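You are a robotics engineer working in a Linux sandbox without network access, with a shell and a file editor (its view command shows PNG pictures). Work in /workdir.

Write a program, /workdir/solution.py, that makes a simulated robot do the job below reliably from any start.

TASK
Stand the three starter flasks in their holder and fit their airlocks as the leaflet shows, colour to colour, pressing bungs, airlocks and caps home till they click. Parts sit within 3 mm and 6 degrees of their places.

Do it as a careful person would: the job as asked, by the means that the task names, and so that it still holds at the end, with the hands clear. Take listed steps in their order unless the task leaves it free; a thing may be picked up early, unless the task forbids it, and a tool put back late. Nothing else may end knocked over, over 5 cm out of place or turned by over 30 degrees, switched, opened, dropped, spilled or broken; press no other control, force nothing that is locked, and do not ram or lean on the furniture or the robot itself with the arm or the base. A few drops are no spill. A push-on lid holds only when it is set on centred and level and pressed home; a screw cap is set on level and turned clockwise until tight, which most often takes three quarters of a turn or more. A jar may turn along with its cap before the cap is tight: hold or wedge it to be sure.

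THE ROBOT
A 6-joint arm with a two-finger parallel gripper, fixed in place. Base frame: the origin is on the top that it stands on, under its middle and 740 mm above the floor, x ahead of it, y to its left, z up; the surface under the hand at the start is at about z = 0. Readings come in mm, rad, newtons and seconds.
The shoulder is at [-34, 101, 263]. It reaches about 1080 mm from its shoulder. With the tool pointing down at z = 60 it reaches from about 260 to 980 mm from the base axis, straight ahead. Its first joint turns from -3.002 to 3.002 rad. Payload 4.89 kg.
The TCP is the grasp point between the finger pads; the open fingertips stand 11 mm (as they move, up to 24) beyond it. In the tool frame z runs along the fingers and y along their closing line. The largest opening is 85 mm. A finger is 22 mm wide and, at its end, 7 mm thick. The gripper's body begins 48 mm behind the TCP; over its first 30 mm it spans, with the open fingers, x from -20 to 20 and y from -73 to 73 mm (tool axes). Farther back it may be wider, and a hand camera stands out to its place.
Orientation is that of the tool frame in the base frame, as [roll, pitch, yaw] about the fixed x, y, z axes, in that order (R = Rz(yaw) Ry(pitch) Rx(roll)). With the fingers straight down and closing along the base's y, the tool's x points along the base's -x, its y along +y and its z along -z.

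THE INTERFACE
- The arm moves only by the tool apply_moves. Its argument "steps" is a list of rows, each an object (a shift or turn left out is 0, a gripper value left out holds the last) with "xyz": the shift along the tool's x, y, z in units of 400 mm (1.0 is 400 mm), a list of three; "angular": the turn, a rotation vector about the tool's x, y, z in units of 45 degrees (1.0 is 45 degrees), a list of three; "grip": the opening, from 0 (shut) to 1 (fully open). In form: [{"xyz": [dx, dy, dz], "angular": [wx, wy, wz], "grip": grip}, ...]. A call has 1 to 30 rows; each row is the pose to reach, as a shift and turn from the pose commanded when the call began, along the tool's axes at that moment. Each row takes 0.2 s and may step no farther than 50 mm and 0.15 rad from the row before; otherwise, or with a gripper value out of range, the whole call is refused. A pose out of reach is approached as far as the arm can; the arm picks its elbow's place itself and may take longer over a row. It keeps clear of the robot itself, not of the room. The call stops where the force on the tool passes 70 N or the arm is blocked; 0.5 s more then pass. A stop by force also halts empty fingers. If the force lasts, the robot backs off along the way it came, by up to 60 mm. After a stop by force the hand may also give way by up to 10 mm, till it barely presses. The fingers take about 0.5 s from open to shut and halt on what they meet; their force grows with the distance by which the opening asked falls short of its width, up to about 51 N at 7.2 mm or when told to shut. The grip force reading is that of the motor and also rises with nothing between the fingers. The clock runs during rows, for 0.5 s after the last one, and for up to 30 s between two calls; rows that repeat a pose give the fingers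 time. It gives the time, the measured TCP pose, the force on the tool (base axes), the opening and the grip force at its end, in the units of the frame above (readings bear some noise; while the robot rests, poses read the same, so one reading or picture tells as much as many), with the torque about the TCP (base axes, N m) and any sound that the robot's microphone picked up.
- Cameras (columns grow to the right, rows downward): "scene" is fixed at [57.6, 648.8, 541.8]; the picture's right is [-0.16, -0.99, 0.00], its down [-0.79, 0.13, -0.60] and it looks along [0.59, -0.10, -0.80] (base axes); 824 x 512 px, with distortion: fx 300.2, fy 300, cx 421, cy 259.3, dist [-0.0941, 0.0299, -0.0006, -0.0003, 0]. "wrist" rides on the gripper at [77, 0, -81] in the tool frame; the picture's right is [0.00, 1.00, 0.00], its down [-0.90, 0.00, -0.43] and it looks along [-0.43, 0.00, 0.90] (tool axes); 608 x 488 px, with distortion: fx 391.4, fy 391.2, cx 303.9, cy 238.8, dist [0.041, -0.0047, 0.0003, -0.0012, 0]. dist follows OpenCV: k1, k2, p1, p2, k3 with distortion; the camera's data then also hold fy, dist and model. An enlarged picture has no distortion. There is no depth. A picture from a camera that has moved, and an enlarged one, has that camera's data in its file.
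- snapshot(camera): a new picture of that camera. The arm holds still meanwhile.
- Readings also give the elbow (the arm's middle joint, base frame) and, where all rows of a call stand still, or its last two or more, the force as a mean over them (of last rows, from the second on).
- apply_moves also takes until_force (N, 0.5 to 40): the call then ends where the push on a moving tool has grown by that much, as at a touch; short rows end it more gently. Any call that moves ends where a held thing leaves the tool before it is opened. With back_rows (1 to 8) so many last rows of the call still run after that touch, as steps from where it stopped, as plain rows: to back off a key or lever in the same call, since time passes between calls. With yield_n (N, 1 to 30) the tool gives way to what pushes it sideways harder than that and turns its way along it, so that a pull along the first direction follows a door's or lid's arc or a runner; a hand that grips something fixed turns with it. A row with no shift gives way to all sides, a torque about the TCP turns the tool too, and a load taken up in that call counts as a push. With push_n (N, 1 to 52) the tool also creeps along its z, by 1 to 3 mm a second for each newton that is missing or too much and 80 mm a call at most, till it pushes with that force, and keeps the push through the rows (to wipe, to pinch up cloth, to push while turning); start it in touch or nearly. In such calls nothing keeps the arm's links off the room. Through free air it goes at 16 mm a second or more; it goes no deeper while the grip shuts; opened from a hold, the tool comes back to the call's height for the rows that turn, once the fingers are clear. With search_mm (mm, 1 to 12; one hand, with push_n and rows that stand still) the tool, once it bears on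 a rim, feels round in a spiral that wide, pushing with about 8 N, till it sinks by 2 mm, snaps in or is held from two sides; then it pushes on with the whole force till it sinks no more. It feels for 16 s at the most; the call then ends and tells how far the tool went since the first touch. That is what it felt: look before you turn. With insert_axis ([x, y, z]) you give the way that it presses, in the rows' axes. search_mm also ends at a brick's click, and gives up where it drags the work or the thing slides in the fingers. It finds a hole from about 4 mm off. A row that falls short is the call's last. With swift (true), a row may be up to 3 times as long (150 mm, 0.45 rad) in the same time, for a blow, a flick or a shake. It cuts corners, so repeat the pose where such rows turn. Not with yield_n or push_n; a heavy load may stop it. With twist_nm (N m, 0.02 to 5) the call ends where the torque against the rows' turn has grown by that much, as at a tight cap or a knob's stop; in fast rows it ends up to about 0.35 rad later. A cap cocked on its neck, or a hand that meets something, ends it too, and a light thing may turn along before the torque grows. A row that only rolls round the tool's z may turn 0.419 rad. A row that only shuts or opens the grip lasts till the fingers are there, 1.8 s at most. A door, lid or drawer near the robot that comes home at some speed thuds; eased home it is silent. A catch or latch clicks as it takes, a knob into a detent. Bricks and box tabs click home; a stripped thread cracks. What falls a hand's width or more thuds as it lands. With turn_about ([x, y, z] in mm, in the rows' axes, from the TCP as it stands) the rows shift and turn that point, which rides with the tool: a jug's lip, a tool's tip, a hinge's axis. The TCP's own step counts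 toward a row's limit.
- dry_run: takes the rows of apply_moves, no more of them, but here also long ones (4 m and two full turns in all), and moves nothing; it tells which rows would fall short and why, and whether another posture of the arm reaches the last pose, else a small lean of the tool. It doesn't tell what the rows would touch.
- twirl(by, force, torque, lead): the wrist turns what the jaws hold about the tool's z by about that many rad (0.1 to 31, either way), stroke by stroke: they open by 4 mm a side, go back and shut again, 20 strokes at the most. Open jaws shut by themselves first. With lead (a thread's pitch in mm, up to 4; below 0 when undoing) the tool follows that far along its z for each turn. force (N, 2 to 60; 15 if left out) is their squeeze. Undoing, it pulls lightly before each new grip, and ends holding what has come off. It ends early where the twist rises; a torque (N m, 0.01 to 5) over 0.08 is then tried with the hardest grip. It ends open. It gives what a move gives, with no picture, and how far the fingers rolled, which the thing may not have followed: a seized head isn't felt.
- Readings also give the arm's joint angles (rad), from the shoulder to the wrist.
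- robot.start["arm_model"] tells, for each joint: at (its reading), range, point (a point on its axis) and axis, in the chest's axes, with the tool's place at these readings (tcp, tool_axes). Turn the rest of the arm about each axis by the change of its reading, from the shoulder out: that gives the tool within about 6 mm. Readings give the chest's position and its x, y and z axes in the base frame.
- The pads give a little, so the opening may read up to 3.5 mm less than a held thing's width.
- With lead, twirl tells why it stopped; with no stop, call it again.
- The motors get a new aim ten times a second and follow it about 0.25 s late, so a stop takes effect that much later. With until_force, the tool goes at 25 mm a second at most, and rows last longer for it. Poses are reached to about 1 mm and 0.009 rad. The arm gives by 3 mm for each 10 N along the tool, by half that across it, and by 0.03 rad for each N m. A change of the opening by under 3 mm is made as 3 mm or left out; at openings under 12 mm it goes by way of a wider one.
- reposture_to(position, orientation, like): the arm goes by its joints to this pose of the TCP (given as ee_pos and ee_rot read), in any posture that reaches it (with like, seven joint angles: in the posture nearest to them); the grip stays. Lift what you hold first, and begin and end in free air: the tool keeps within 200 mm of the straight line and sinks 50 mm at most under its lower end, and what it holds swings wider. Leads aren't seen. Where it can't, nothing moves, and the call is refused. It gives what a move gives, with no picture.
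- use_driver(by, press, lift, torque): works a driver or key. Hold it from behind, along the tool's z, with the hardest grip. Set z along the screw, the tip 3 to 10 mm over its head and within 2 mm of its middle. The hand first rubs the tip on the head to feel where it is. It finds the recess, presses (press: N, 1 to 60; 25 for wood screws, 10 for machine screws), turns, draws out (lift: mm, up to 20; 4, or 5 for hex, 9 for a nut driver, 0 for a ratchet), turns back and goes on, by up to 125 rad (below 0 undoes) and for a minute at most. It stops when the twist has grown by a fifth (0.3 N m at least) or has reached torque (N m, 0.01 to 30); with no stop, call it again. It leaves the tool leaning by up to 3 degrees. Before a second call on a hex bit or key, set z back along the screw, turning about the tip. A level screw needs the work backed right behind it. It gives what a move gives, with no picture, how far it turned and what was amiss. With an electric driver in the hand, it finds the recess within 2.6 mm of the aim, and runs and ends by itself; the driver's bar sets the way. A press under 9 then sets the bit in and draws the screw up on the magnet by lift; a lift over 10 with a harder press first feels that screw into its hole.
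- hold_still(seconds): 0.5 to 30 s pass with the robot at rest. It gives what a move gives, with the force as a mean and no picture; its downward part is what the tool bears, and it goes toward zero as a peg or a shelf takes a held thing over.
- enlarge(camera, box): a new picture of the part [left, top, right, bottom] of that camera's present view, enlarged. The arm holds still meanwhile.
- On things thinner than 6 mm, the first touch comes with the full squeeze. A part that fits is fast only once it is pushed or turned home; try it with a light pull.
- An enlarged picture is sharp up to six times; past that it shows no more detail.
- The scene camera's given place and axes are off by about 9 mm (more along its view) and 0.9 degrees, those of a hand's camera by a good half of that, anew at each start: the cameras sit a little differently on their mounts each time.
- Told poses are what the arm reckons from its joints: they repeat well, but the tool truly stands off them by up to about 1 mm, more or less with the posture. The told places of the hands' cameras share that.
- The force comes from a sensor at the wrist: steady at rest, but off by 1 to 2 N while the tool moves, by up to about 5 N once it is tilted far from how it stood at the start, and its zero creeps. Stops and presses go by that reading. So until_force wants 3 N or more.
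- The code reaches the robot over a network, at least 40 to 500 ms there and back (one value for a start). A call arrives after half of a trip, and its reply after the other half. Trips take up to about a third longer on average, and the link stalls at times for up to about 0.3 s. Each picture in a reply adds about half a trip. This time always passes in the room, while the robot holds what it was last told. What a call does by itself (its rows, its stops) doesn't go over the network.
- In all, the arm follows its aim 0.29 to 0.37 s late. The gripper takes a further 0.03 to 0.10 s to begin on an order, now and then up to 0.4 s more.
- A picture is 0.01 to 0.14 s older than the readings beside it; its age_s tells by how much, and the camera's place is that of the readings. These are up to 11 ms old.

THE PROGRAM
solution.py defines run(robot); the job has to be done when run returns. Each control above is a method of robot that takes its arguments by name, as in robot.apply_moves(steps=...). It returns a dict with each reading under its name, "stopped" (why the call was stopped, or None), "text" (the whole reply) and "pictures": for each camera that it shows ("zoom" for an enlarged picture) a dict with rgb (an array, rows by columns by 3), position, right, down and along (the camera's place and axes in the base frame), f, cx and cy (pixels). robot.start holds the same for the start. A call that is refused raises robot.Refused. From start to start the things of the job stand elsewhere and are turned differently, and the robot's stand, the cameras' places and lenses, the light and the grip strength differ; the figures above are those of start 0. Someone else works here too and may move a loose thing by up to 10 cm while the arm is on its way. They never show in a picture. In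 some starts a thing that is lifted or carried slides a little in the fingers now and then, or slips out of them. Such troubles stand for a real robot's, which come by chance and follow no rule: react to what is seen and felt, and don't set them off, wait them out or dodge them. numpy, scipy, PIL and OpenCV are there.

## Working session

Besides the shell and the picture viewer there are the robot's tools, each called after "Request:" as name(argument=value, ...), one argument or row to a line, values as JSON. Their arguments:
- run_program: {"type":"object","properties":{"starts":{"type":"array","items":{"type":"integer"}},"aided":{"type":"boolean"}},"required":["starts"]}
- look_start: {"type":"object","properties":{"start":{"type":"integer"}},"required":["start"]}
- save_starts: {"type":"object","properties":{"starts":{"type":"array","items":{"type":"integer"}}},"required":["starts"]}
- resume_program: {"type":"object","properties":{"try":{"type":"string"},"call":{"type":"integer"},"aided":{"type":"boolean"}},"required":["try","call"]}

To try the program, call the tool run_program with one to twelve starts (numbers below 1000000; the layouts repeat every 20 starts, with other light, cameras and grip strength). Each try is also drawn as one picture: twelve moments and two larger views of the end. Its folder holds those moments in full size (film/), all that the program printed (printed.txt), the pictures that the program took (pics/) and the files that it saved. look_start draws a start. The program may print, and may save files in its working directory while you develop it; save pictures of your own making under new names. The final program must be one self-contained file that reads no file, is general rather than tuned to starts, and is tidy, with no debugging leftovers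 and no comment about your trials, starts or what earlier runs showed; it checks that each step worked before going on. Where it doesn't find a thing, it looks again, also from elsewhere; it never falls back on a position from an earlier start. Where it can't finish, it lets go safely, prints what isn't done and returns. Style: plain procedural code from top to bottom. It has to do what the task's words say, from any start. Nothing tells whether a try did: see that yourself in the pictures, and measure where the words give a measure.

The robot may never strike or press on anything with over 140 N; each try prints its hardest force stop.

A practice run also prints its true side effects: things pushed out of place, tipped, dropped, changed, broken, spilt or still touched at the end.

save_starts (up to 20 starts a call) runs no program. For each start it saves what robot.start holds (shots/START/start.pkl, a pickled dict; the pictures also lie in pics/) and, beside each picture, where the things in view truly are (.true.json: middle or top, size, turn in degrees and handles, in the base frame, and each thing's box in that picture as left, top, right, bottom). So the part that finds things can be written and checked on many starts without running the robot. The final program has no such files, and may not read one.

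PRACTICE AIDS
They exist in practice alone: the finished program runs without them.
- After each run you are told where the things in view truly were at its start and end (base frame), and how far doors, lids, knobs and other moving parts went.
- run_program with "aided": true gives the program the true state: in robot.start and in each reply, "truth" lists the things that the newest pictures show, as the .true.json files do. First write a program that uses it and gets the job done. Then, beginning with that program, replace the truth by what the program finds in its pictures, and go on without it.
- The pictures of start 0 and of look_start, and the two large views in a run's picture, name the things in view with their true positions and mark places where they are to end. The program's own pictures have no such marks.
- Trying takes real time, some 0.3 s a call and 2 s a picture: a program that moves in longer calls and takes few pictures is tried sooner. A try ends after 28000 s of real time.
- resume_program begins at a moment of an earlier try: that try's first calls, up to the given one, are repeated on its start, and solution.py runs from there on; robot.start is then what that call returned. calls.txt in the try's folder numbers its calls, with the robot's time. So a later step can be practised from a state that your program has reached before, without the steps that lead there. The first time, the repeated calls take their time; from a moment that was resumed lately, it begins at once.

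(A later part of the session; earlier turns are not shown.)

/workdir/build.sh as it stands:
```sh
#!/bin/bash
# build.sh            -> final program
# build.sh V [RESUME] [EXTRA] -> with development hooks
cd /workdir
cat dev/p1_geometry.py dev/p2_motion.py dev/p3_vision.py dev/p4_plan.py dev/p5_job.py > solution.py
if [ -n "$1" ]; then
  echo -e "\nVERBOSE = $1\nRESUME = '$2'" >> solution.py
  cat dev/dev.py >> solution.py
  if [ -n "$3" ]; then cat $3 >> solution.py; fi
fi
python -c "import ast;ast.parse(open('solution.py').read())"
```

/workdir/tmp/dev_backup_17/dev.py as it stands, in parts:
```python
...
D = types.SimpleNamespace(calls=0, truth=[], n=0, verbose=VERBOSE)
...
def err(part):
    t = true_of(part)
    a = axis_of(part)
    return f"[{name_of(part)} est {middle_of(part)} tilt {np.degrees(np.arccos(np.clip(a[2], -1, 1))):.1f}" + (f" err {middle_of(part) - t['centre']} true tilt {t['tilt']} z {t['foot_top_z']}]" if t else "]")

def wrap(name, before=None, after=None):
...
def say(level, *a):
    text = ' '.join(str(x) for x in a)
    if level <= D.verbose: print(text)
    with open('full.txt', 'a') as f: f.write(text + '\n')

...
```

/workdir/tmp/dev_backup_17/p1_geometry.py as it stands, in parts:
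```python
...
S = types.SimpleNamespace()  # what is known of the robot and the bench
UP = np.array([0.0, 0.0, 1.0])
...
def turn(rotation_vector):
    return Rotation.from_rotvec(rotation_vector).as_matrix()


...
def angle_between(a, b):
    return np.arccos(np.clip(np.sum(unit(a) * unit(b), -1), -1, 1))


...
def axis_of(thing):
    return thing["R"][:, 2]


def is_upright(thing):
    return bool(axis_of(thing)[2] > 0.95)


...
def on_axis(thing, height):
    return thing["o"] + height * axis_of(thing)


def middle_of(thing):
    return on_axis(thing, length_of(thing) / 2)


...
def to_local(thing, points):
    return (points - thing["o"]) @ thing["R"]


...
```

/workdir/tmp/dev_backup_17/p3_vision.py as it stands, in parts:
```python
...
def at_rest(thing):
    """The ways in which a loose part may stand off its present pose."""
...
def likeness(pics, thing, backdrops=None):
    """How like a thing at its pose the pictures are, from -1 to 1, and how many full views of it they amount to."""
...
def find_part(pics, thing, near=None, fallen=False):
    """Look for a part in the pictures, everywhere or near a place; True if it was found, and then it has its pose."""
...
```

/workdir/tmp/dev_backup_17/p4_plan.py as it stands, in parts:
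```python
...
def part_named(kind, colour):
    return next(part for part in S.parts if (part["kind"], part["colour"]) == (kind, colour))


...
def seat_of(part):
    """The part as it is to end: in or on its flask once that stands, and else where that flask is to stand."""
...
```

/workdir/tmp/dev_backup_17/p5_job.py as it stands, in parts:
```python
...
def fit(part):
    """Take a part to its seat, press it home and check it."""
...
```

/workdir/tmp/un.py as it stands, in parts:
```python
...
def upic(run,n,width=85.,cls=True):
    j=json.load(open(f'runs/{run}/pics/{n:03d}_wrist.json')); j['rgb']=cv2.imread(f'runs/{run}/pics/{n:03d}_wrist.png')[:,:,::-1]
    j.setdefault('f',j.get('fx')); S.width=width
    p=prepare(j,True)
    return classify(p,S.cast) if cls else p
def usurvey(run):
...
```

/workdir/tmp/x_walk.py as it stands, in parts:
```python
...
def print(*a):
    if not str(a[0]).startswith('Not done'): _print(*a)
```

View /workdir/runs/137_start2082/film.png

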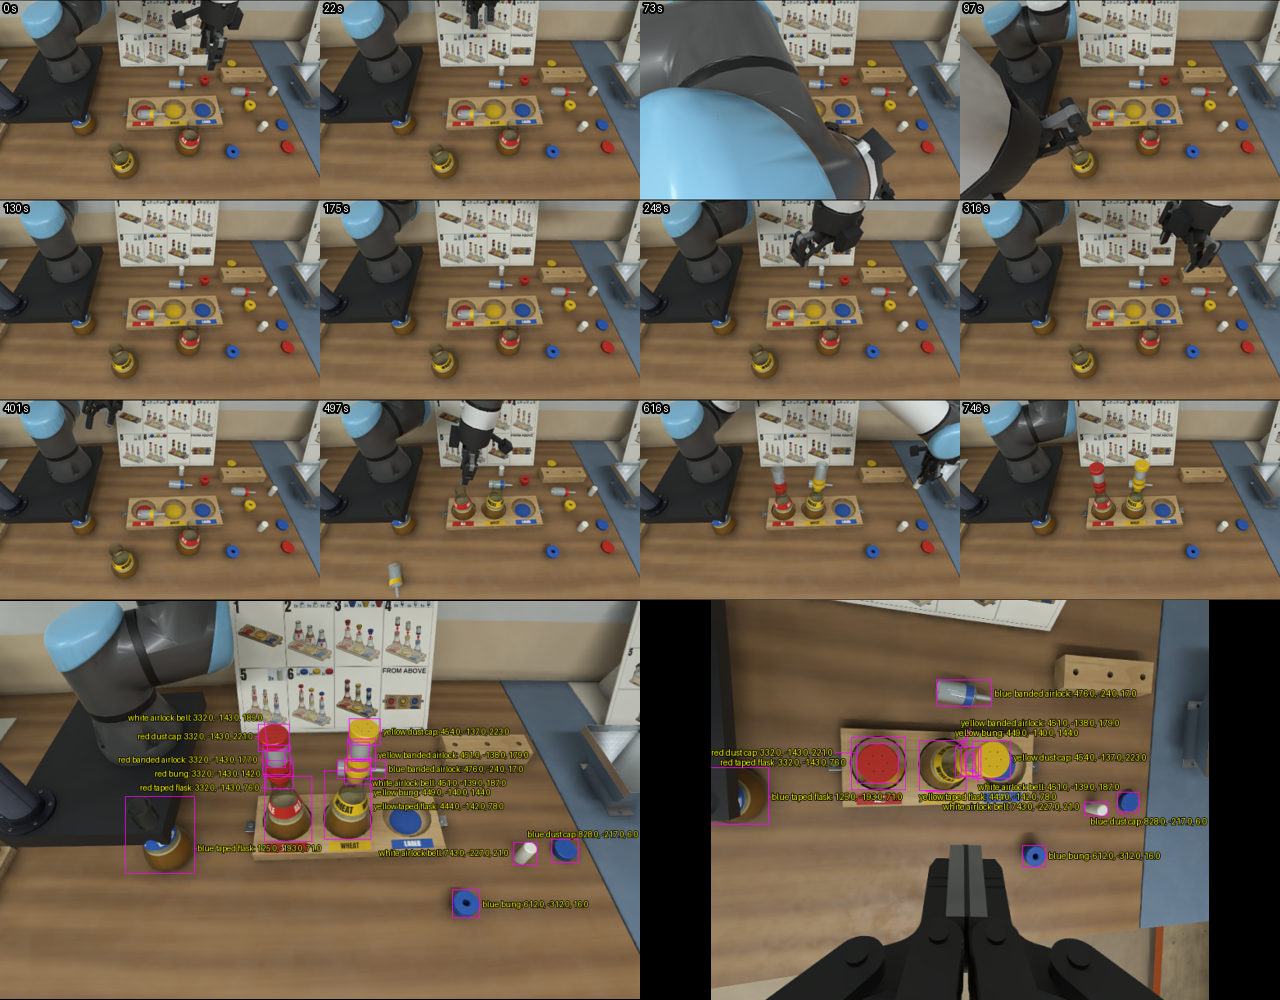

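View /workdir/runs/137_start2080/film.png

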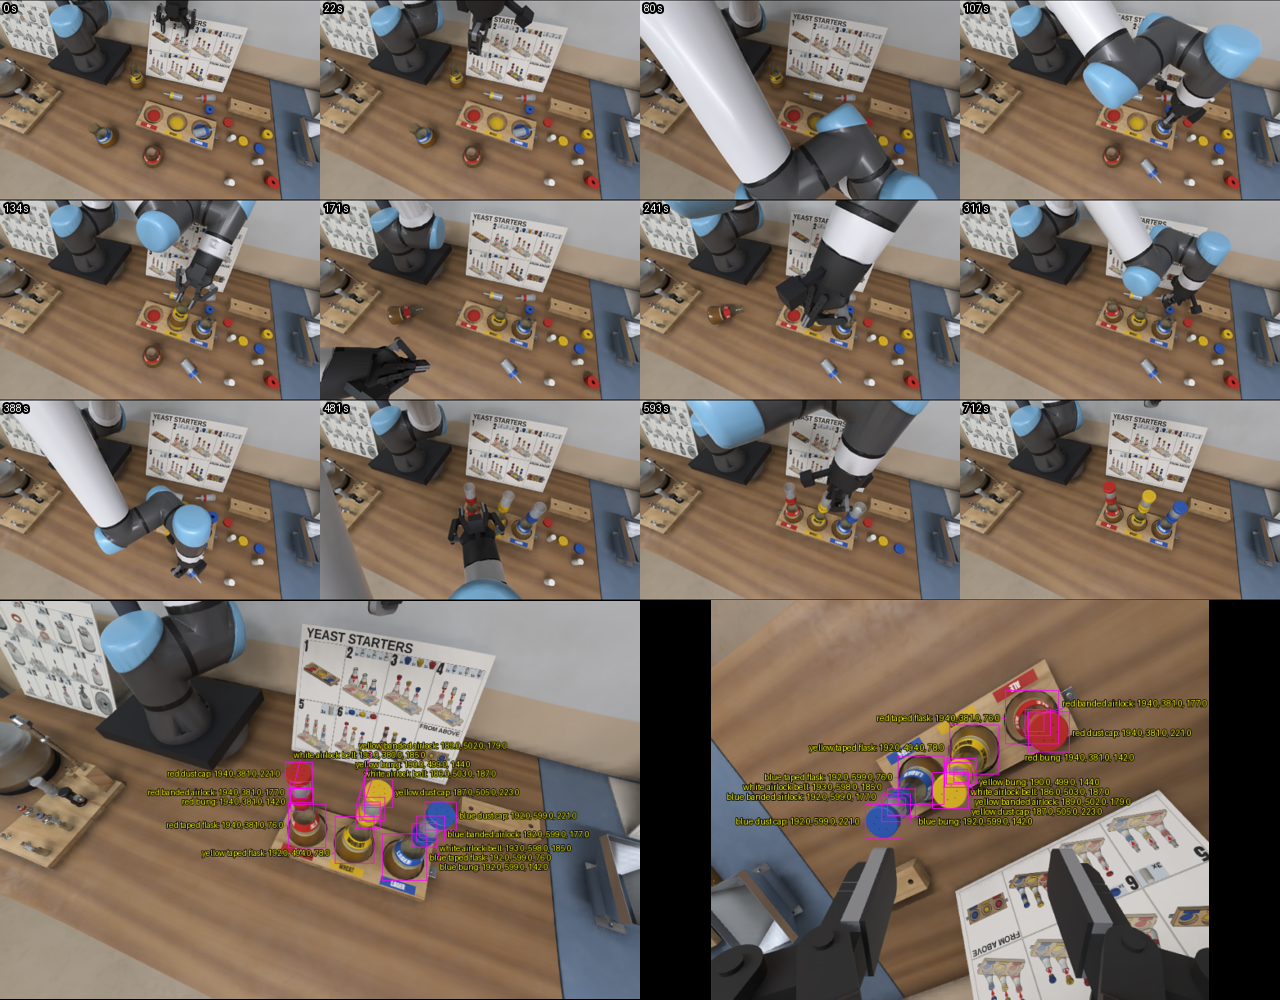

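```bash
cd /workdir; cat tmp/un.py; sed -n '/^def backdrop/,$p' dev/p3_vision.py
```

```text
import json,glob
def upic(run,n,width=85.,cls=True):
    j=json.load(open(f'runs/{run}/pics/{n:03d}_wrist.json')); j['rgb']=cv2.imread(f'runs/{run}/pics/{n:03d}_wrist.png')[:,:,::-1]
    j.setdefault('f',j.get('fx')); S.width=width
    p=prepare(j,True)
    return classify(p,S.cast) if cls else p
def usurvey(run):
    reset()
    st=json.load(open(f'runs/{run}/pics/000_wrist.json'))
    ns=sorted(int(f.split('/')[-1][:-10]) for f in glob.glob(f'runs/{run}/pics/*_wrist.png'))[1:10]
    pics=[upic(run,n) for n in ns]
    fit,S.holder=find_holder(pics[:1],cell=5.); adjust(pics[:1],[on_table(S.holder,20)],(14,8,4))
    S.cast=measure_cast(pics)
    for p in pics: classify(p,S.cast)
    calibrate_camera(pics); find_fixtures(pics)
    S.parts = [dict(new_thing(kind, colour, S.holder["o"], np.eye(3)), state="lost", failures=0, moves=0) for kind in ("flask", "bung", "cap", "airlock", "bell") for colour in COLOURS]
    found = [part for part in S.parts if find_part(pics, part)]
    adjust(pics, [on_table(S.holder)] + [at_rest(part) for part in found], (4, 3, 2), calibrate=True)
    print(ns,S.holder['o'],S.mount,len(found))
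    return pics
def backdrop(pic, thing):
    """For each look: where a picture speaks for or against a thing, where else it shows the look, and what is open."""
    numbers, faces, looks = draw(pic, [other for other in known_things() if other is not thing])
    covering = np.array([False] + [face[0]["kind"] in CONES for face in faces] + [True])[numbers]
    layers = {}
    for look in {look for _, look in faces_of(thing) if look < BARE}:
        taken = cv2.dilate((covering | (looks[numbers] == look) | (looks[numbers] == GLASS)).astype(np.uint8),
                           np.ones((3, 3))) > 0
        shown = pic["maps"][..., look]
        lettering = cv2.dilate(pic["maps"][..., GREY], np.ones((2, 2))) if thing["kind"] == "flask" else 0
        against = np.where(covering, 0, np.maximum(1 - shown - lettering, 0))
        against = against * (0.55 if thing["kind"] == "bell" else 1)  # its shaded side takes on the table's colour
        shared = 0.5 * shown * ~covering * (thing["kind"] == "flask")  # its band may lie before its pocket's floor
        layers[look] = np.dstack([np.where(taken, shared, shown), against]).astype(np.float32)
    return layers


def match(pic, layers, thing, search):
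    """How like a thing the picture is at the best shift within a search range, how much of it shows, and that shift."""
    faces = outlines(pic, [thing])
    if not faces:
        return 0, 0, np.zeros(2)
    every = np.vstack([face[2] for face in faces])
    low, high = np.floor(every.min(0)) - 10, np.ceil(every.max(0)) + 10
    if max(high - low) > 700:
        return 0, 0, np.zeros(2)
    expected = np.full((high - low).astype(int)[::-1], BARE, np.uint8)
    for _, look, outline, _ in faces:
        fill(expected, outline - low, look)
    move = np.array([[1, 0, search - low[0]], [0, 1, search - low[1]]], float)
    fits, amounts = [], []
    for look, layer in layers.items():
        region = (expected == look).astype(np.uint8)
        rim = (cv2.dilate(region, np.ones((9, 9))) > cv2.dilate(region, np.ones((3, 3)))) & (expected != GLASS)
        patch = cv2.warpAffine(layer, move, tuple((high - low).astype(int) + 2 * search), flags=cv2.INTER_NEAREST)
        pro, contra, stray = (cv2.matchTemplate(patch[..., i], share(part).astype(np.float32), cv2.TM_CCORR)
                              for i, part in ((0, region), (1, region), (0, rim)))
        amounts.append(pro + contra)
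        fits.append((pro - contra) / np.maximum(pro + contra, 0.4) - stray)
    fit = np.mean(fits, 0)
    at = np.unravel_index(fit.argmax(), fit.shape)
    return fit[at], np.mean(amounts, 0)[at], np.array(at[::-1]) - search


def hole_mismatch(pic, thing):
    """1 where a bung's top shows no hole or a cap's top shows one, else 0."""
    top = length_of(thing)
    if thing["kind"] not in ("bung", "cap") or angle_between(camera(pic)[0] - thing["o"], axis_of(thing)) > 0.9:
        return 0
    inner, outer = (sample(pic["light"], project(pic, to_world(thing, circle(r, top - 1, 12)))[None]) for r in (2.5, 12))
    return float((np.percentile(inner, 30) < 0.72 * np.median(outer)) != (thing["kind"] == "bung"))


def tell_ends(pic, part):
    """A bell or a cap looks much the same either way round, but its hollow end is unevenly dark inside the rim."""
    toward = unit(camera(pic)[0] - middle_of(part)) @ axis_of(part)
    if part["kind"] in ("bell", "cap") and abs(toward) > 0.6:
        radii = OUTLINE[part["kind"]][1][0] - np.arange(0, 10.1, 0.5)
        rings = project(pic, to_world(part, [circle(r, length_of(part) * (toward > 0), 24) for r in radii]))
        light, hidden = sample(pic["light"], rings) + 1, sample(hand_mask(pic).astype(np.float32), rings, 1)
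        darkest, lightest = np.percentile(light[8:], (10, 90))
        rim = light[3 * (part["kind"] == "cap"):7].max(0)
        evenness = max(np.median(light[7:16].min(0) / rim), darkest / lightest + 0.06)
        if hidden.mean() < 0.1 and (evenness < 0.86 if toward > 0 else evenness > 0.89):
            part.update(turned_round(part))


def likeness(pics, thing, backdrops=None):
    """How like a thing at its pose the pictures are, from -1 to 1, and how many full views of it they amount to."""
    total, amount = 0, 0
    for pic, layers in zip(pics, backdrops or [backdrop(pic, thing) for pic in pics]):
        fit, shown, _ = match(pic, layers, thing, 2)
        total, amount = total + shown * (fit - 0.5 * hole_mismatch(pic, thing)), amount + shown
    return total / max(amount, 0.3), amount


def colour_shown(pic, part):
    """How much of what should be in sight of a part shows its colours, from 0 to 1; 1 if next to nothing is in sight."""
    numbers, faces, looks = draw(pic, known_things())
    own = np.array([False] + [face[0] is part and face[1] < BARE for face in faces] + [False])[numbers]
    own = cv2.erode(own.astype(np.uint8), np.ones((3, 3))) > 0
    return pic["maps"][own, looks[numbers[own]]].mean() if own.sum() > 150 else 1.0


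def resting_poses(kind, place, fallen):
    """The ways in which a part may rest near a place: (its axis, the height of its lower end's middle)."""
    grounds = [0, POCKET_FLOOR + 2, HOLDER_TOP] if distance_to(S.holder, place * (1, 1, 0)) < 25 else [0]
    lying = [(rising(level(yaw), rise), z) for rise, z in [LYING[kind]] + ASKEW_FLASK * (kind == "flask")
             for yaw in np.arange(24) * np.pi / 12]
    if kind == "airlock":
        poses = lying + [(-UP, 94)] * fallen
        if any(thing["kind"] == "stand" and distance_to(thing, place) < 25 for thing in S.fixtures):
            poses.append((UP, 8))
    else:
        poses = [(UP, 0)] + (lying + [(-UP, 32)] * (kind == "bung")) * fallen
    return [(axis, z + ground) for axis, z in poses for ground in (grounds if fallen or kind in ("flask", "airlock") else [0])]


def find_part(pics, thing, near=None, fallen=False):
    """Look for a part in the pictures, everywhere or near a place; True if it was found, and then it has its pose."""
    kind = thing["kind"]
    mark = {"flask": 69, "bung": 24, "airlock": 42, "bell": 24, "cap": 8}[kind]  # the height of its coloured middle
    look = GREY if kind == "bell" else LOOKS.index(thing["colour"])
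    backdrops = [backdrop(pic, thing) for pic in pics]
    guesses = []
    for pic, layers in zip(pics, backdrops):
        blobs = cv2.morphologyEx((layers[look][..., 0] > 0.5).astype(np.uint8), cv2.MORPH_OPEN, np.ones((2, 2)))
        _, _, stats, centres = cv2.connectedComponentsWithStats(cv2.dilate(blobs, np.ones((3, 3))))
        for (_, _, width, height, area), centre in zip(stats[1:], centres[1:]):
            place = at_height(pic, centre, mark if kind == "flask" else 20)
            scale = pic["f"][0] / np.linalg.norm(place - camera(pic)[0])
            if not 120 < area / scale ** 2 < 15000 or not is_on_bench(place, fallen):
                continue
            if near is not None and np.linalg.norm((place - near)[:2]) > 190:
                continue
            found = []
            for axis, z in resting_poses(kind, place, fallen):
                guess = dict(thing, R=align(UP, axis), flat=False)
                guess["o"] = at_height(pic, centre, z + mark * axis[2]) - mark * axis
                search = int(max(width, height) / 2 + (20 if kind == "flask" else 4) * scale)
                fit, _, shift = match(pic, layers, guess, min(search, 90))
                guess["o"] = at_height(pic, centre + shift, z + mark * axis[2]) - mark * axis
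                found.append((fit - 0.5 * hole_mismatch(pic, guess), guess))
            guesses += [(fit, guess) for fit, guess in sorted(found, key=lambda g: -g[0])[:3]
                        if fit > 0.05 and is_on_bench(middle_of(guess), fallen)]
    guesses = [guess for _, guess in sorted(guesses, key=lambda g: -g[0])[:24]]
    guesses.sort(key=lambda guess: -weigh(*likeness(pics, guess, backdrops)))
    best, before = (0.25, None), dict(thing)
    for guess in guesses[:3] + [dict(seat_of(thing), state=thing["state"])] * (kind == "flask"):
        thing.update(guess)
        fitting = adjust(pics, [at_rest(thing)], (8, 4, 2))[0]
        if kind != "flask" or fitting >= 45 and thing["o"][2] > -1:  # else it is a smaller part or a pocket's floor
            best = max(best, (weigh(*likeness(pics, thing, backdrops)), dict(thing)), key=lambda b: b[0])
    thing.update(best[1] or before)
    if best[1] is not None:
        thing["state"] = "loose"
        level_out(pics, thing)
    return best[1] is not None


def weigh(fit, amount):
    return fit * amount / (amount + 0.3)


def level_out(pics, thing):
    """An airlock that all but lies flat on the table does lie flat."""
    if thing["kind"] == "airlock" and abs(axis_of(thing)[2]) < 0.1 and on_axis(thing, 64)[2] < 19.5:
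        middle, axis = on_axis(thing, 64), unit(axis_of(thing) * (1, 1, 0))
        thing.update(o=np.r_[middle[:2], 17] - 64 * axis, R=align(UP, axis), flat=True)
        adjust(pics, [at_rest(thing)], (3, 2))
```

```bash
cd /workdir; cat tmp/lp.py tmp/mp.py; python tmp/lp.py 137_start2080 15 75 2>&1 | cut -c1-150 | head -70
```

```text
import json,glob,numpy as np,sys
np.set_printoptions(precision=0,suppress=True)
run,a,b=sys.argv[1],int(sys.argv[2]),int(sys.argv[3])
for f in sorted(glob.glob(f'/workdir/runs/{run}/pics/*.json')):
    n=f.split('/')[-1]
    if a<=int(n[:3])<=b:
        d=json.load(open(f)); print(n[:-5],np.array(d.get('position')),np.round(d.get('along') or d.get('looks_along'),2).tolist())
import cv2,numpy as np,sys
run=sys.argv[1]; ns=sys.argv[2:]
ims=[cv2.resize(cv2.imread(f'/workdir/runs/{run}/pics/{int(n):03d}_wrist.png'),(456,366)) for n in ns]
while len(ims)%3: ims.append(ims[0]*0)
cv2.imwrite('/workdir/tmp/a.png',np.vstack([np.hstack(ims[i:i+3]) for i in range(0,len(ims),3)]))
015_wrist [125. 481. 398.] [-0.26, -0.57, -0.78]
017_wrist [  8. 760. 478.] [0.01, -0.03, -1.0]
019_wrist [216. 787. 466.] [0.24, -0.1, -0.97]
022_wrist [201. 678. 282.] [-0.0, -0.64, -0.77]
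024_wrist [322. 558. 311.] [-0.39, -0.29, -0.88]
028_wrist [211. 545. 204.] [-0.01, 0.27, -0.96]
035_wrist [332. 532. 180.] [0.13, 0.13, -0.98]
041_wrist [337. 549. 203.] [0.14, 0.13, -0.98]
044_wrist [282. 207. 283.] [0.4, 0.17, -0.9]
052_wrist [163. 526. 267.] [0.17, 0.4, -0.9]
066_wrist [174. 523. 293.] [0.1, 0.41, -0.91]
068_wrist [ -8. 369. 227.] [0.32, -0.76, -0.57]
```

```bash
cd /workdir; python tmp/lp.py 137_start2080 76 215 2>&1 | cut -c1-150 | tr '\n' ';' | sed 's/_wrist//g'; sed -n 85,100p runs/137_start2080/calls.txt | tr '\n' ';'
```

```text
076 [ 75. 530. 215.] [0.83, -0.25, -0.5];090 [ 40. 535. 228.] [0.83, -0.2, -0.52];092 [311. 502. 286.] [0.26, -0.34, -0.9];100 [345. 466. 399.] [0.09, -0.14, -0.99];103 [480. 373. 311.] [-0.36, 0.11, -0.93];105 [269. 288. 402.] [0.29, 0.3, -0.91];107 [494. 151. 438.] [-0.4, 0.12, -0.91];110 [504. 617. 439.] [-0.34, -0.3, -0.89];112 [355. 772. 480.] [-0.01, -0.05, -1.0];114 [ 82. 550. 479.] [0.07, -0.06, -1.0];116 [  2. 762. 479.] [0.05, 0.01, -1.0];119 [-15. 367. 466.] [0.05, -0.16, -0.99];122 [330. 444. 400.] [0.08, 0.1, -0.99];124 [498. 443. 310.] [-0.44, 0.09, -0.89];126 [358. 690. 365.] [-0.09, -0.59, -0.8];128 [101. 654. 398.] [0.4, -0.29, -0.87];130 [ 48. 550. 479.] [-0.05, -0.01, -1.0];133 [-15. 758. 479.] [-0.08, 0.02, -1.0];135 [130. 789. 438.] [0.33, -0.05, -0.94];137 [-16. 366. 466.] [-0.08, -0.19, -0.98];139 [ 91. 385. 397.] [0.41, -0.24, -0.88];142 [335. 457. 399.] [-0.02, 0.01, -1.0];144 [359. 634. 281.] [-0.08, -0.59, -0.8];146 [573. 566. 365.] [-0.56, -0.26, -0.78];148 [625. 353. 345.] [-0.61, 0.43, -0.66];150 [520. 249. 438.] [-0.36, 0.09, -0.93];153 [ 94. 537. 478.] [0.03, 0.01, -1.0];155 [-15. 756. 479.] [0.1, 0.07, -0.99];157 [294. 806. 479.] [0.11, -0.12, -0.99];159 [-15. 368. 466.] [0.09, -0.2, -0.98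];162 [189. 207. 172.] [0.34, -0.37, -0.87];168 [303. 337. 193.] [-0.86, 0.36, -0.35];178 [348. 312. 198.] [-0.84, 0.4, -0.36];180 [154. 662. 194.] [-0.34, -0.26, -0.9];187 [260. 636. 298.] [-0.37, -0.22, -0.9];197 [261. 636. 318.] [-0.37, -0.21, -0.9];199 [188. 827. 195.] [-0.34, 0.26, -0.9];205 [226. 444. 305.] [-0.2, 0.29, -0.94];85 174.0 s apply_moves;86 174.1 s snapshot;87 177.6 s apply_moves;88 177.7 s snapshot;89 180.7 s apply_moves;90 180.8 s snapshot;91 183.4 s apply_moves;92 183.5 s snapshot;93 186.8 s apply_moves;94 186.9 s snapshot;95 188.8 s apply_moves;96 188.9 s snapshot;97 192.2 s apply_moves;98 192.2 s snapshot;99 207.2 s apply_moves;100 207.3 s snapshot;
```

```bash
cd /workdir; python tmp/mp.py 137_start2080 100 103 105 107 119 137 139 150 159; cat tmp/lib.py | head -40; grep -n "def is_on_bench" -A12 dev/p3_vision.py
```

```text
import sys,time,pickle,os
os.chdir('/workdir')
for f in ('p1_geometry','p2_motion','p3_vision','p4_plan','p5_job'): exec(compile(open(f'dev/{f}.py').read(),f'dev/{f}.py','exec'))
np.set_printoptions(precision=2,suppress=True,linewidth=200)
def reset():
    S.camera_place=np.array([76.9,-.05,-80.2]); S.camera_axes=np.array([[0,1,0],[-.9027,0,-.4303],[-.4303,0,.9027]])
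    S.doubt=0; S.held=S.grasp=None; S.clicked=False; S.opening=85.
    S.fixtures, S.parts, S.faces, S.keep_out = [], [], {}, BENCH_GEAR + UNSEEN
    S.mount, S.mount_slack, S.cast = np.zeros(6), 7.0, np.zeros((2,2))
    S.random = np.random.default_rng(0)
PAL=np.array([(0,0,255),(0,255,255),(255,80,0),(255,255,255),(0,120,0),(200,0,200),(0,255,0)],np.uint8)
def overlay(pic,things=None,k=1):
    numbers,faces,looks=draw(pic,known_things() if things is None else things)
    L=cv2.resize(looks[numbers].astype(np.uint8),None,fx=k,fy=k,interpolation=0)
    im=cv2.resize(np.clip(pic['rgb'][:,:,::-1],0,255).astype(np.uint8),None,fx=k,fy=k,interpolation=cv2.INTER_CUBIC)
    e=(cv2.morphologyEx(L,cv2.MORPH_GRADIENT,np.ones((2,2)))>0)
    im[e]=(0,255,0)
    return im
def maps_im(pic):
    return np.clip(pic['maps'][...,:4]@PAL[:4].astype(np.float32)+0.25*pic['rgb'][:,:,::-1],0,255).astype(np.uint8)
def mont(ims,n,path='tmp/a.png',size=None):
    ims=[cv2.resize(i,size) if size else i for i in ims]
    while len(ims)%n: ims.append(np.zeros_like(ims[0]))
    cv2.imwrite(path,np.vstack([np.hstack(ims[i:i+n]) for i in range(0,len(ims),n)]))
S.doubt=0
NAMES={'flask':'taped flask','bung':'bung','airlock':'banded airlock','bell':'bell','cap':'dust cap'}
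def true_of(part,T):
    c=[t for t in T if NAMES[part['kind']] in t['name'] and (part['kind']=='bell' or part['colour'] in t['name'])]
    return min(c,key=lambda t:np.linalg.norm(t['centre']-middle_of(part))) if c else None
def from_truth(T):
    out={}
    for t in T:
        for k,n in NAMES.items():
            if n in t['name'] and (k!='bell' or 'white' in t['name']):
                c=t['name'].split()[0]; c='red' if c=='white' else c
                if k=='airlock':
                    if t['tilt']!=90 or t['centre'][2]!=17: continue
                    a=level(np.radians(t['yaw']-90))
                else:
                    if t['tilt']>0: continue
```

View /workdir/tmp/a.png

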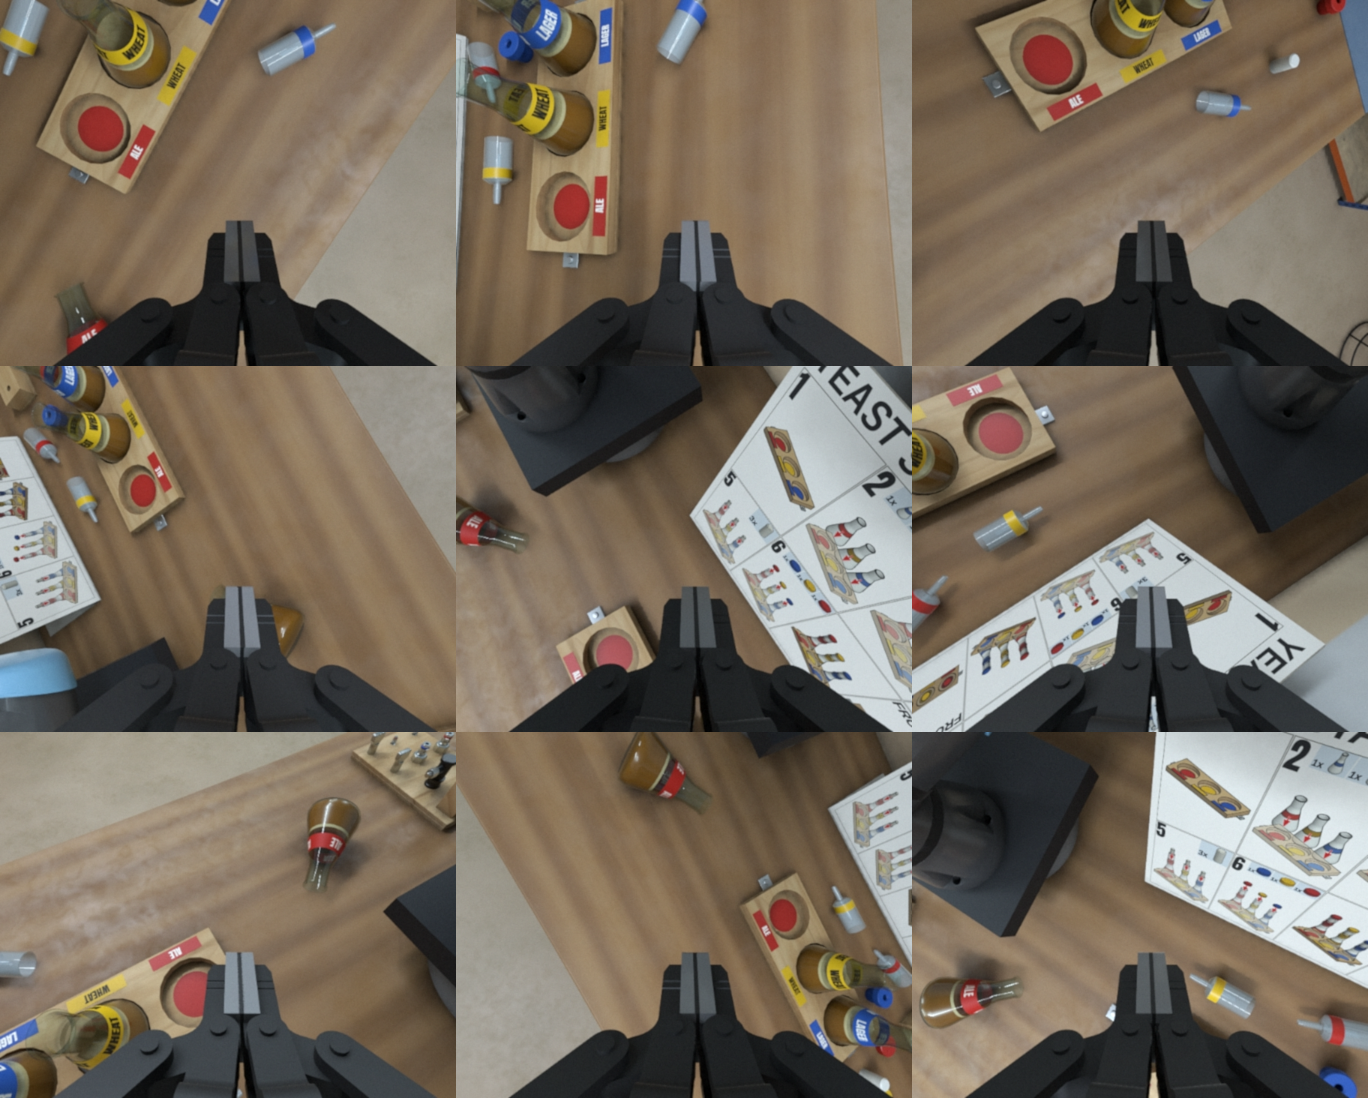

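```bash
cd /workdir; grep -n "def is_on_bench" -A12 dev/*.py | cut -c1-170; cat > tmp/t1.py <<'EOF'
exec(open('/workdir/tmp/lib.py').read()); exec(open('/workdir/tmp/un.py').read())
run='137_start2080'
usurvey(run)
for c in ('blue','yellow'):
    f=part_named('flask',c); f.update(seat_of(f))
red=part_named('flask','red'); red['state']='lost'
for ns in ((130,128,133,135,137,139,122,124,126),(100,103,105,107,110,112,114,116,119),(142,144,146,148,150,153,155,157,159),(139,),(150,),(159,)):
    pics=[upic(run,n,0.) for n in ns]
    red['state']='lost'
    ok=find_part(pics,red,None,True)
    print(ns,ok,to_local(S.holder,middle_of(red)),axis_of(red),[np.round(likeness([p],red),2).tolist() for p in pics] if ok else '')
EOF
python tmp/t1.py
```

```text
dev/p1_geometry.py:175:def is_on_bench(place, rolled):
dev/p1_geometry.py-176-    """Whether a part can be at a place: over the table, farther along its front if it has rolled, and not in the
dev/p1_geometry.py-177-    robot's foot, the gear or the leaflet's pictures."""
dev/p1_geometry.py-178-    bench = to_local(S.holder, place)
dev/p1_geometry.py-179-    more = np.array([130.0 * (rolled and bench[1] < 0), 0])
dev/p1_geometry.py-180-    return (np.all(bench[:2] > WORK_AREA[0] - more) and np.all(bench[:2] < WORK_AREA[1] + more)
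dev/p1_geometry.py-181-            and np.linalg.norm(place[:2]) > 135 and all(box_distance(bench, *box) > 0 for box in BENCH_GEAR)
dev/p1_geometry.py-182-            and all(distance_to(thing, place) > -10 for thing in S.fixtures if thing["kind"] == "leaflet"))
dev/p1_geometry.py-183-
dev/p1_geometry.py-184-
dev/p1_geometry.py-185-def skin(thing):
dev/p1_geometry.py-186-    """Points on a part's surface, in its own axes."""
dev/p1_geometry.py-187-    heights, radii = OUTLINE[thing["kind"]]
[5, 8, 10, 12, 15, 17, 19, 22, 24] [194.07 489.47  -0.  ] [-3.65 -0.21 -2.43  0.   -0.01 -0.  ] 15
(130, 128, 133, 135, 137, 139, 122, 124, 126) False [ -46.98 -164.96   70.  ] [-0.  0.  1.] 
(100, 103, 105, 107, 110, 112, 114, 116, 119) False [ -46.98 -164.96   70.  ] [-0.  0.  1.] 
(142, 144, 146, 148, 150, 153, 155, 157, 159) True [-391.44  -96.11   29.59] [-0.67  0.72 -0.18] [[0.0, 0.0], [0.7599999904632568, 0.9800000190734863], [0.7900000214576721, 0.9700000286102295], [0.0, 0.0], [0.7200000286102295, 0.9800000190734863], [0.0, 0.0], [0.0, 0.0], [0.0, 0.0], [0.7699999809265137, 0.9599999785423279]]
(139,) False [-391.44  -96.11   29.59] [-0.67  0.72 -0.18] 
(150,) False [-391.44  -96.11   29.59] [-0.67  0.72 -0.18] 
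(159,) False [-391.44  -96.11   29.59] [-0.67  0.72 -0.18] 
```

```bash
cd /workdir; cat > tmp/t2.py <<'EOF'
exec(open('/workdir/tmp/lib.py').read()); exec(open('/workdir/tmp/un.py').read())
run='137_start2080'
usurvey(run)
for c in ('blue','yellow'):
    f=part_named('flask',c); f.update(seat_of(f))
red=part_named('flask','red'); red['state']='lost'
pics=[upic(run,n,0.) for n in (142,144,146,148,150,153,155,157,159)]
find_part(pics,red,None,True); good=dict(red)
print([ (n,np.round(likeness([upic(run,n,0.)],red),2).tolist()) for n in (100,107,119,122,124,126,128,130,137,139)])
_adjust=adjust
def adjust(pics,groups,*a,**k):
    t=red; b=(to_local(S.holder,middle_of(t)).round(),axis_of(t).round(2))
    out=_adjust(pics,groups,*a,**k)
    print('   guess',*b,'->',to_local(S.holder,middle_of(t)).round(),axis_of(t).round(2),'z',round(t['o'][2],1),'edges',out[0],'like',np.round(likeness(pics,t),2))
    return out
for ns in ((130,128,133,135,137,139,122,124,126),(100,103,105,107,110,112,114,116,119),(139,),(150,),(159,)):
    pics=[upic(run,n,0.) for n in ns]
    red['state']='lost'; print(ns)
    ok=find_part(pics,red,None,True)
EOF
python tmp/t2.py; grep -n "^def adjust" -A48 dev/p3_vision.py
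```

```text
[5, 8, 10, 12, 15, 17, 19, 22, 24] [194.07 489.47  -0.  ] [-3.65 -0.21 -2.43  0.   -0.01 -0.  ] 15
[(100, [-0.5400000214576721, 0.9599999785423279]), (107, [-0.0, 0.0]), (119, [0.7900000214576721, 0.949999988079071]), (122, [0.0, 0.0]), (124, [0.0, 0.0]), (126, [0.75, 0.9900000095367432]), (128, [0.5400000214576721, 0.3199999928474426]), (130, [0.0, 0.0]), (137, [0.0, 0.0]), (139, [0.75, 0.949999988079071])]
(130, 128, 133, 135, 137, 139, 122, 124, 126)
   guess [-393.  -95.   31.] [ 0.85 -0.49 -0.18] -> [-391.  -98.   31.] [ 0.87 -0.46 -0.16] z 42.1 edges 35 like [0.74 2.48]
   guess [-392.  -96.   31.] [ 0.95 -0.25 -0.18] -> [-391.  -99.   32.] [ 0.9  -0.41 -0.14] z 41.4 edges 38 like [0.75 2.49]
   guess [-384.  -89.   42.] [ 0.87 -0.5   0.  ] -> [-394.  -95.   29.] [ 0.85 -0.49 -0.2 ] z 43.4 edges 36 like [0.75 2.46]
   guess [-108.    1.   76.] [0. 0. 1.] -> [-111.   -5.   79.] [0.13 0.   0.99] z 9.4 edges 13 like [-0.52  4.25]
(100, 103, 105, 107, 110, 112, 114, 116, 119)
   guess [-394.  -97.   31.] [ 0.95 -0.25 -0.18] -> [-391.  -94.   34.] [ 0.82 -0.56 -0.15] z 44.2 edges 23 like [0.18 1.98]
   guess [-393.  -96.   31.] [ 0.95 -0.25 -0.18] -> [-391.  -94.   34.] [ 0.82 -0.55 -0.14] z 43.7 edges 26 like [0.18 1.97]
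   guess [-403. -130.   31.] [-0.7  -0.7  -0.18] -> [-408. -130.   33.] [-0.72 -0.67 -0.16] z 44.0 edges 14 like [0.2  1.07]
   guess [-108.    1.   76.] [0. 0. 1.] -> [-109.    2.   81.] [-0.19 -0.15  0.97] z 12.9 edges 12 like [-0.67  5.92]
(139,)
   guess [-392.  -96.   31.] [ 0.95 -0.25 -0.18] -> [-391.  -96.   31.] [ 0.94 -0.29 -0.17] z 43.5 edges 17 like [0.87 1.  ]
   guess [-393.  -95.   31.] [ 0.85 -0.49 -0.18] -> [-389.  -94.   34.] [ 0.94 -0.32 -0.14] z 43.4 edges 15 like [0.87 1.  ]
   guess [-384.  -89.   42.] [ 0.87 -0.5   0.  ] -> [-383.  -88.   43.] [ 0.88 -0.48  0.01] z 42.5 edges 22 like [0.79 0.98]
   guess [-108.    1.   76.] [0. 0. 1.] -> [-111.   17.   76.] [0.01 0.   1.  ] z 5.7 edges 8 like [0.01 0.03]
(150,)
   guess [-393.  -98.   31.] [-0.7   0.7  -0.18] -> [-389.  -98.   33.] [-0.63  0.76 -0.15] z 43.7 edges 37 like [0.71 0.99]
   guess [-393. -102.   31.] [-0.95  0.25 -0.18] -> [-400.  -99.   18.] [-0.72  0.56 -0.4 ] z 46.1 edges 20 like [0.67 0.99]
   guess [-393.  -99.   31.] [-0.85  0.49 -0.18] -> [-390.  -98.   32.] [-0.65  0.74 -0.17] z 43.9 edges 39 like [0.72 0.99]
   guess [-108.    1.   76.] [0. 0. 1.] -> [-108.    1.   76.] [0. 0. 1.] z 6.0 edges 0 like [-0.91  0.96]
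(159,)
   guess [-392.  -96.   31.] [ 0.95 -0.25 -0.18] -> [-393.  -97.   30.] [ 0.95 -0.22 -0.2 ] z 43.8 edges 14 like [0.89 1.  ]
   guess [-392.  -96.   31.] [ 0.95 -0.25 -0.18] -> [-392.  -97.   30.] [ 0.95 -0.24 -0.2 ] z 43.9 edges 16 like [0.9 1. ]
   guess [-386.  -88.   42.] [ 0.97 -0.26  0.  ] -> [-388.  -91.   38.] [ 0.95 -0.31 -0.08] z 43.3 edges 17 like [0.9  0.99]
   guess [-108.    1.   76.] [0. 0. 1.] -> [-108.    1.   76.] [0. 0. 1.] z 6.0 edges 0 like [-0.    0.01]
257:def adjust(pics, groups, reaches=(10, 5, 3, 2), calibrate=False):
258-    """Move the groups, and the camera on its mount if asked, till their edges fit; gives each one's fitting points.
259-
260-    The fingers' edges help with the camera only once it is nearly right, since they are so close to it."""
261-    spread = np.concatenate([group["spread"] for group in groups] + [calibrate * MOUNT_DOUBT + 1e-6])
262-    moved = np.r_[np.zeros(6 * len(groups)), calibrate * S.mount]
263-    others = [thing for thing in known_things() if not any(thing is t for g in groups for t in g["things"])]
264-    fitting = np.zeros(len(groups), int)
265-    for reach in reaches:
266-        rows, offsets, weights, owners = [], [], [], []
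267-        for pic in pics:
268-            place, axes = camera(pic)
269-            drawing = draw(pic, others + [thing for group in groups for thing in group["things"]])
270-            edges = [find_edges(pic, drawing, group["things"], reach) for group in groups]
271-            if calibrate and reach < 7:
272-                edges.append(finger_edges(pic, 2 * reach))
273-            for i, (points, normal, offset) in enumerate(edges):
274-                seen = (points - place) @ axes.T
275-                normal = normal * pic["f"] / seen[:, 2:]
276-                slope = np.c_[normal, -np.sum(normal * seen[:, :2], 1) / seen[:, 2]]
277-                row = np.zeros((len(points), len(spread)))
278-                if i < len(groups):
279-                    lever, frame = points - groups[i]["pivot"], groups[i]["frame"]
280-                    row[:, 6 * i:6 * i + 6] = np.c_[slope @ axes @ frame, np.cross(lever, slope @ axes) @ frame]
281-                row[:, -6:] = -np.c_[slope, np.cross(seen, slope)]
282-                rows.append(row * spread)
283-                offsets.append(offset)
284-                weights.append(np.full(len(points), 4 / (1 + len(points) / 40)))
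285-                owners.append(np.full(len(points), i))
286-        rows, offsets, weights, owners = (np.concatenate(column) for column in (rows, offsets, weights, owners))
287-        misfit = 0 * offsets
288-        for tolerance in np.geomspace(reach, max(0.7, reach / 5), 6):
289-            weighted = rows.T * weights / (1 + (misfit / tolerance) ** 2) ** 2
290-            step = np.linalg.solve(weighted @ rows + np.eye(len(spread)), weighted @ offsets - moved / spread)
291-            misfit = offsets - rows @ step
292-        step *= spread
293-        moved += step
294-        for i, group in enumerate(groups):
295-            shift, twist = group["frame"] @ step[6 * i:6 * i + 3], turn(group["frame"] @ step[6 * i + 3:6 * i + 6])
296-            for thing in group["things"]:
297-                thing["o"] = group["pivot"] + shift + twist @ (thing["o"] - group["pivot"])
298-                thing["R"] = twist @ thing["R"]
299-            group["pivot"] = group["pivot"] + shift
300-            fitting[i] = np.sum(abs(misfit[owners == i]) < 1.2)
301-        if calibrate:
302-            S.mount = moved[-6:].copy()
303-    return fitting
304-
305-
```

```bash
cd /workdir; cat > tmp/t3.py <<'EOF'
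exec(open('/workdir/tmp/lib.py').read()); exec(open('/workdir/tmp/un.py').read())
run='137_start2080'
usurvey(run)
for c in ('blue','yellow'):
    f=part_named('flask',c); f.update(seat_of(f))
red=part_named('flask','red'); red['state']='lost'
pics=[upic(run,n,0.) for n in (142,144,146,148,150,153,155,157,159)]
find_part(pics,red,None,True); good=dict(red)
for ns in ((130,128,133,135,137,139,122,124,126),(142,144,146,148,150,153,155,157,159),(119,),(126,),(139,),(150,),(159,),(162,)):
    pics=[upic(run,n,0.) for n in ns]
    t0=time.time(); out=[]
    band=on_axis(good,69)+(3,-2,0)
    for a in np.arange(16)*np.pi/8+0.17:
        tw=turn(a*UP); red.update(o=band+tw@(good['o']-on_axis(good,69)),R=tw@good['R'],state='lost')
        n=adjust(pics,[at_rest(red)],(8,4,2))[0]
        out.append(f"{n}/{np.degrees(angle_between(axis_of(red),axis_of(good))):.0f}")
    print(ns,round(time.time()-t0,1),' '.join(out))
EOF
python tmp/t3.py; grep -n "ASKEW_FLASK\b\|^LYING" dev/p1_geometry.py dev/p3_vision.py | cut -c1-220
```

```text
[5, 8, 10, 12, 15, 17, 19, 22, 24] [194.07 489.47  -0.  ] [-3.65 -0.21 -2.43  0.   -0.01 -0.  ] 15
(130, 128, 133, 135, 137, 139, 122, 124, 126) 2.9 106/2 100/2 22/66 15/97 21/77 11/114 13/137 30/147 36/153 41/152 32/135 25/116 18/73 21/69 95/3 104/2
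(142, 144, 146, 148, 150, 153, 155, 157, 159) 3.4 167/0 158/1 37/60 28/83 29/104 16/97 41/147 45/148 58/153 60/153 51/129 38/112 37/78 49/50 56/17 169/1
(119,) 0.4 48/4 13/21 18/79 18/81 7/102 15/106 17/140 19/149 13/157 18/146 4/108 8/105 17/78 13/54 33/6 46/3
(126,) 0.5 32/6 32/7 12/48 4/89 2/99 0/119 0/139 10/148 18/156 19/155 12/141 10/105 10/78 16/63 15/34 35/7
(139,) 0.4 51/5 52/2 15/77 11/109 19/79 11/114 13/137 17/150 17/149 16/143 19/100 14/99 13/92 10/44 49/4 51/5
(150,) 0.5 43/3 20/40 15/61 11/64 7/90 3/119 5/123 8/130 14/152 21/150 10/121 9/96 12/71 11/57 14/23 40/4
(159,) 0.3 50/5 50/3 15/29 14/87 7/112 14/110 20/145 20/147 11/152 15/139 15/125 15/98 16/99 16/51 50/5 51/5
(162,) 0.3 122/2 61/7 20/57 23/74 19/95 23/120 31/135 36/156 32/156 20/140 22/128 21/102 27/73 17/54 92/4 124/2
dev/p1_geometry.py:45:LYING = {"flask": (-0.18, 43.6), "bung": (0.33, 11.3), "airlock": (0, 17), "bell": (0, 11), "cap": (0, 20.2)}
dev/p1_geometry.py:46:ASKEW_FLASK = [(0, 42.5), (0.62, 29.3), (1.15, 14.7)]  # the same where it is propped up or rests on its foot's bevel
dev/p3_vision.py:506:    lying = [(rising(level(yaw), rise), z) for rise, z in [LYING[kind]] + ASKEW_FLASK * (kind == "flask")
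```

```bash
cd /workdir; python - <<'EOF'
import sys; sys.path.insert(0,'/workdir/tmp'); from ed import Ed
e=Ed('p3_vision')
e.rep('''def find_part(pics, thing, near=None, fallen=False):
''','''def fit_guess(pics, thing, guess, pivot):
    """Give a part the pose near a guess at which most of its edges fit; gives their number.

    A fallen flask's band looks much the same whichever way it points, so it is tried all ways round a pivot."""
    turns = 12 if thing["kind"] == "flask" and not is_upright(guess) else 1
    fits = []
    for twist in turn(np.outer(np.arange(turns) * 2 * np.pi / turns, UP)):
        thing.update(guess, o=pivot + twist @ (guess["o"] - pivot), R=twist @ guess["R"])
        fits.append((adjust(pics, [at_rest(thing)], (8, 4, 2))[0], dict(thing)))
    fitting, pose = max(fits, key=lambda fit: fit[0])
    thing.update(pose)
    return fitting


def find_part(pics, thing, near=None, fallen=False):
''')
e.rep('''        thing.update(guess)
        fitting = adjust(pics, [at_rest(thing)], (8, 4, 2))[0]
        if kind != "flask" or''','''        fitting = fit_guess(pics, thing, guess, on_axis(guess, mark))
        if kind != "flask" or''')
EOF
python tmp/t1.py | cut -c1-140; ls -t tmp/*.py | head -30 | tr '\n' ' '; grep -l "INJECT.*flask" runs/134_*/full.txt; grep -h "FOUND.*flask" runs/13[0-9]_*/full.txt runs/12[2-9]_*/full.txt | cut -c1-150
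```

```text
[5, 8, 10, 12, 15, 17, 19, 22, 24] [194.07 489.47  -0.  ] [-3.65 -0.21 -2.43  0.   -0.01 -0.  ] 15
(130, 128, 133, 135, 137, 139, 122, 124, 126) True [-390.15  -95.65   31.52] [-0.66  0.72 -0.23] [[0.0, 0.0], [0.5600000023841858, 0.3199999
(100, 103, 105, 107, 110, 112, 114, 116, 119) False [-390.15  -95.65   31.52] [-0.66  0.72 -0.23] 
(142, 144, 146, 148, 150, 153, 155, 157, 159) True [-391.31  -95.9    29.68] [-0.66  0.73 -0.18] [[0.0, 0.0], [0.7799999713897705, 0.9800000
(139,) True [-392.45  -97.48   29.07] [-0.64  0.74 -0.23] [[0.7699999809265137, 0.949999988079071]]
(150,) False [-392.45  -97.48   29.07] [-0.64  0.74 -0.23] 
(159,) True [-395.    -99.81   27.45] [-0.61  0.75 -0.25] [[0.7900000214576721, 0.9599999785423279]]
tmp/t3.py tmp/t2.py tmp/t1.py tmp/final_137.py tmp/x_inject2.py tmp/x_inject.py tmp/x_cock.py tmp/e5.py tmp/t226.py tmp/x_seat.py tmp/t225.py tmp/t224.py tmp/e4.py tmp/t223.py tmp/t222.py tmp/t221.py tmp/un.py tmp/mp2.py tmp/final_127.py tmp/t218.py tmp/e3.py tmp/t220.py tmp/t219.py tmp/e2.py tmp/t217.py tmp/t216.py tmp/e1.py tmp/t215.py tmp/t214.py tmp/x.py runs/134_start1163/full.txt
runs/134_start1166/full.txt
runs/134_start1167/full.txt
runs/134_start1168/full.txt
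runs/134_start1171/full.txt
runs/134_start1173/full.txt
  FOUND 49 loose [blue flask est [150.1 313.9  71.4] tilt 50.2 err [ 0.1 -0.1  0.4] true tilt 50 z [-11.0, 153.0]]
  FOUND 72 loose [red flask est [283.3 425.8  70. ] tilt 0.0 err [ 2.3 -0.2 -0. ] true tilt 0 z [0.0, 140.0]]
  FOUND 86 loose [yellow flask est [220.6 214.2  70. ] tilt 0.0 err [-0.4  0.2 -0. ] true tilt 0 z [0.0, 140.0]]
  FOUND 87 loose [blue flask est [1075.5 -196.6   70. ] tilt 0.0 err [-0.5  0.4 -0. ] true tilt 0 z [0.0, 140.0]]
```

```bash
cd /workdir; cat > tmp/x_inject3.py <<'EOF'
J=types.SimpleNamespace(rng=None,n=0,last=None)
_send=send
def send(poses,**options):
    if J.rng is None: J.rng=np.random.default_rng(int(abs(S.p.sum()*10)+S.robot.start['pictures']['wrist']['rgb'].sum()%9973))
    if (S.held is not None and not options and len(poses)>=6 and S.opening==0 and J.n<2 and S.width>8 and S.held['kind']=='flask'
            and S.grasp['firm'] and S.held['o'][2]<70 and np.linalg.norm(poses[-1][0]-poses[0][0])>100 and J.rng.random()<0.8):
        J.n+=1; J.last=S.held
        say(0,'INJECT',D.calls,S.held['colour'],S.held['kind'],'at',to_local(S.holder,middle_of(S.held)).round())
        S.opening=S.width+9; _send(poses[:4]); S.opening=0; _send([(S.aim_p,S.aim_R)]*3)
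        return False
    return _send(poses,**options)
wrap('search',after=lambda out,part,*a: say(0,'  FOUND',D.calls,part['state'],err(part)))
_next=next_part
def next_part():
    p=_next()
    return p if p is not None and p['kind']=='flask' else None
def true_up(): pass
def report(): print([p['state'] for p in S.parts[:3]])
EOF
./build.sh 0 "" tmp/x_inject3.py
```

```text
(no output)
```

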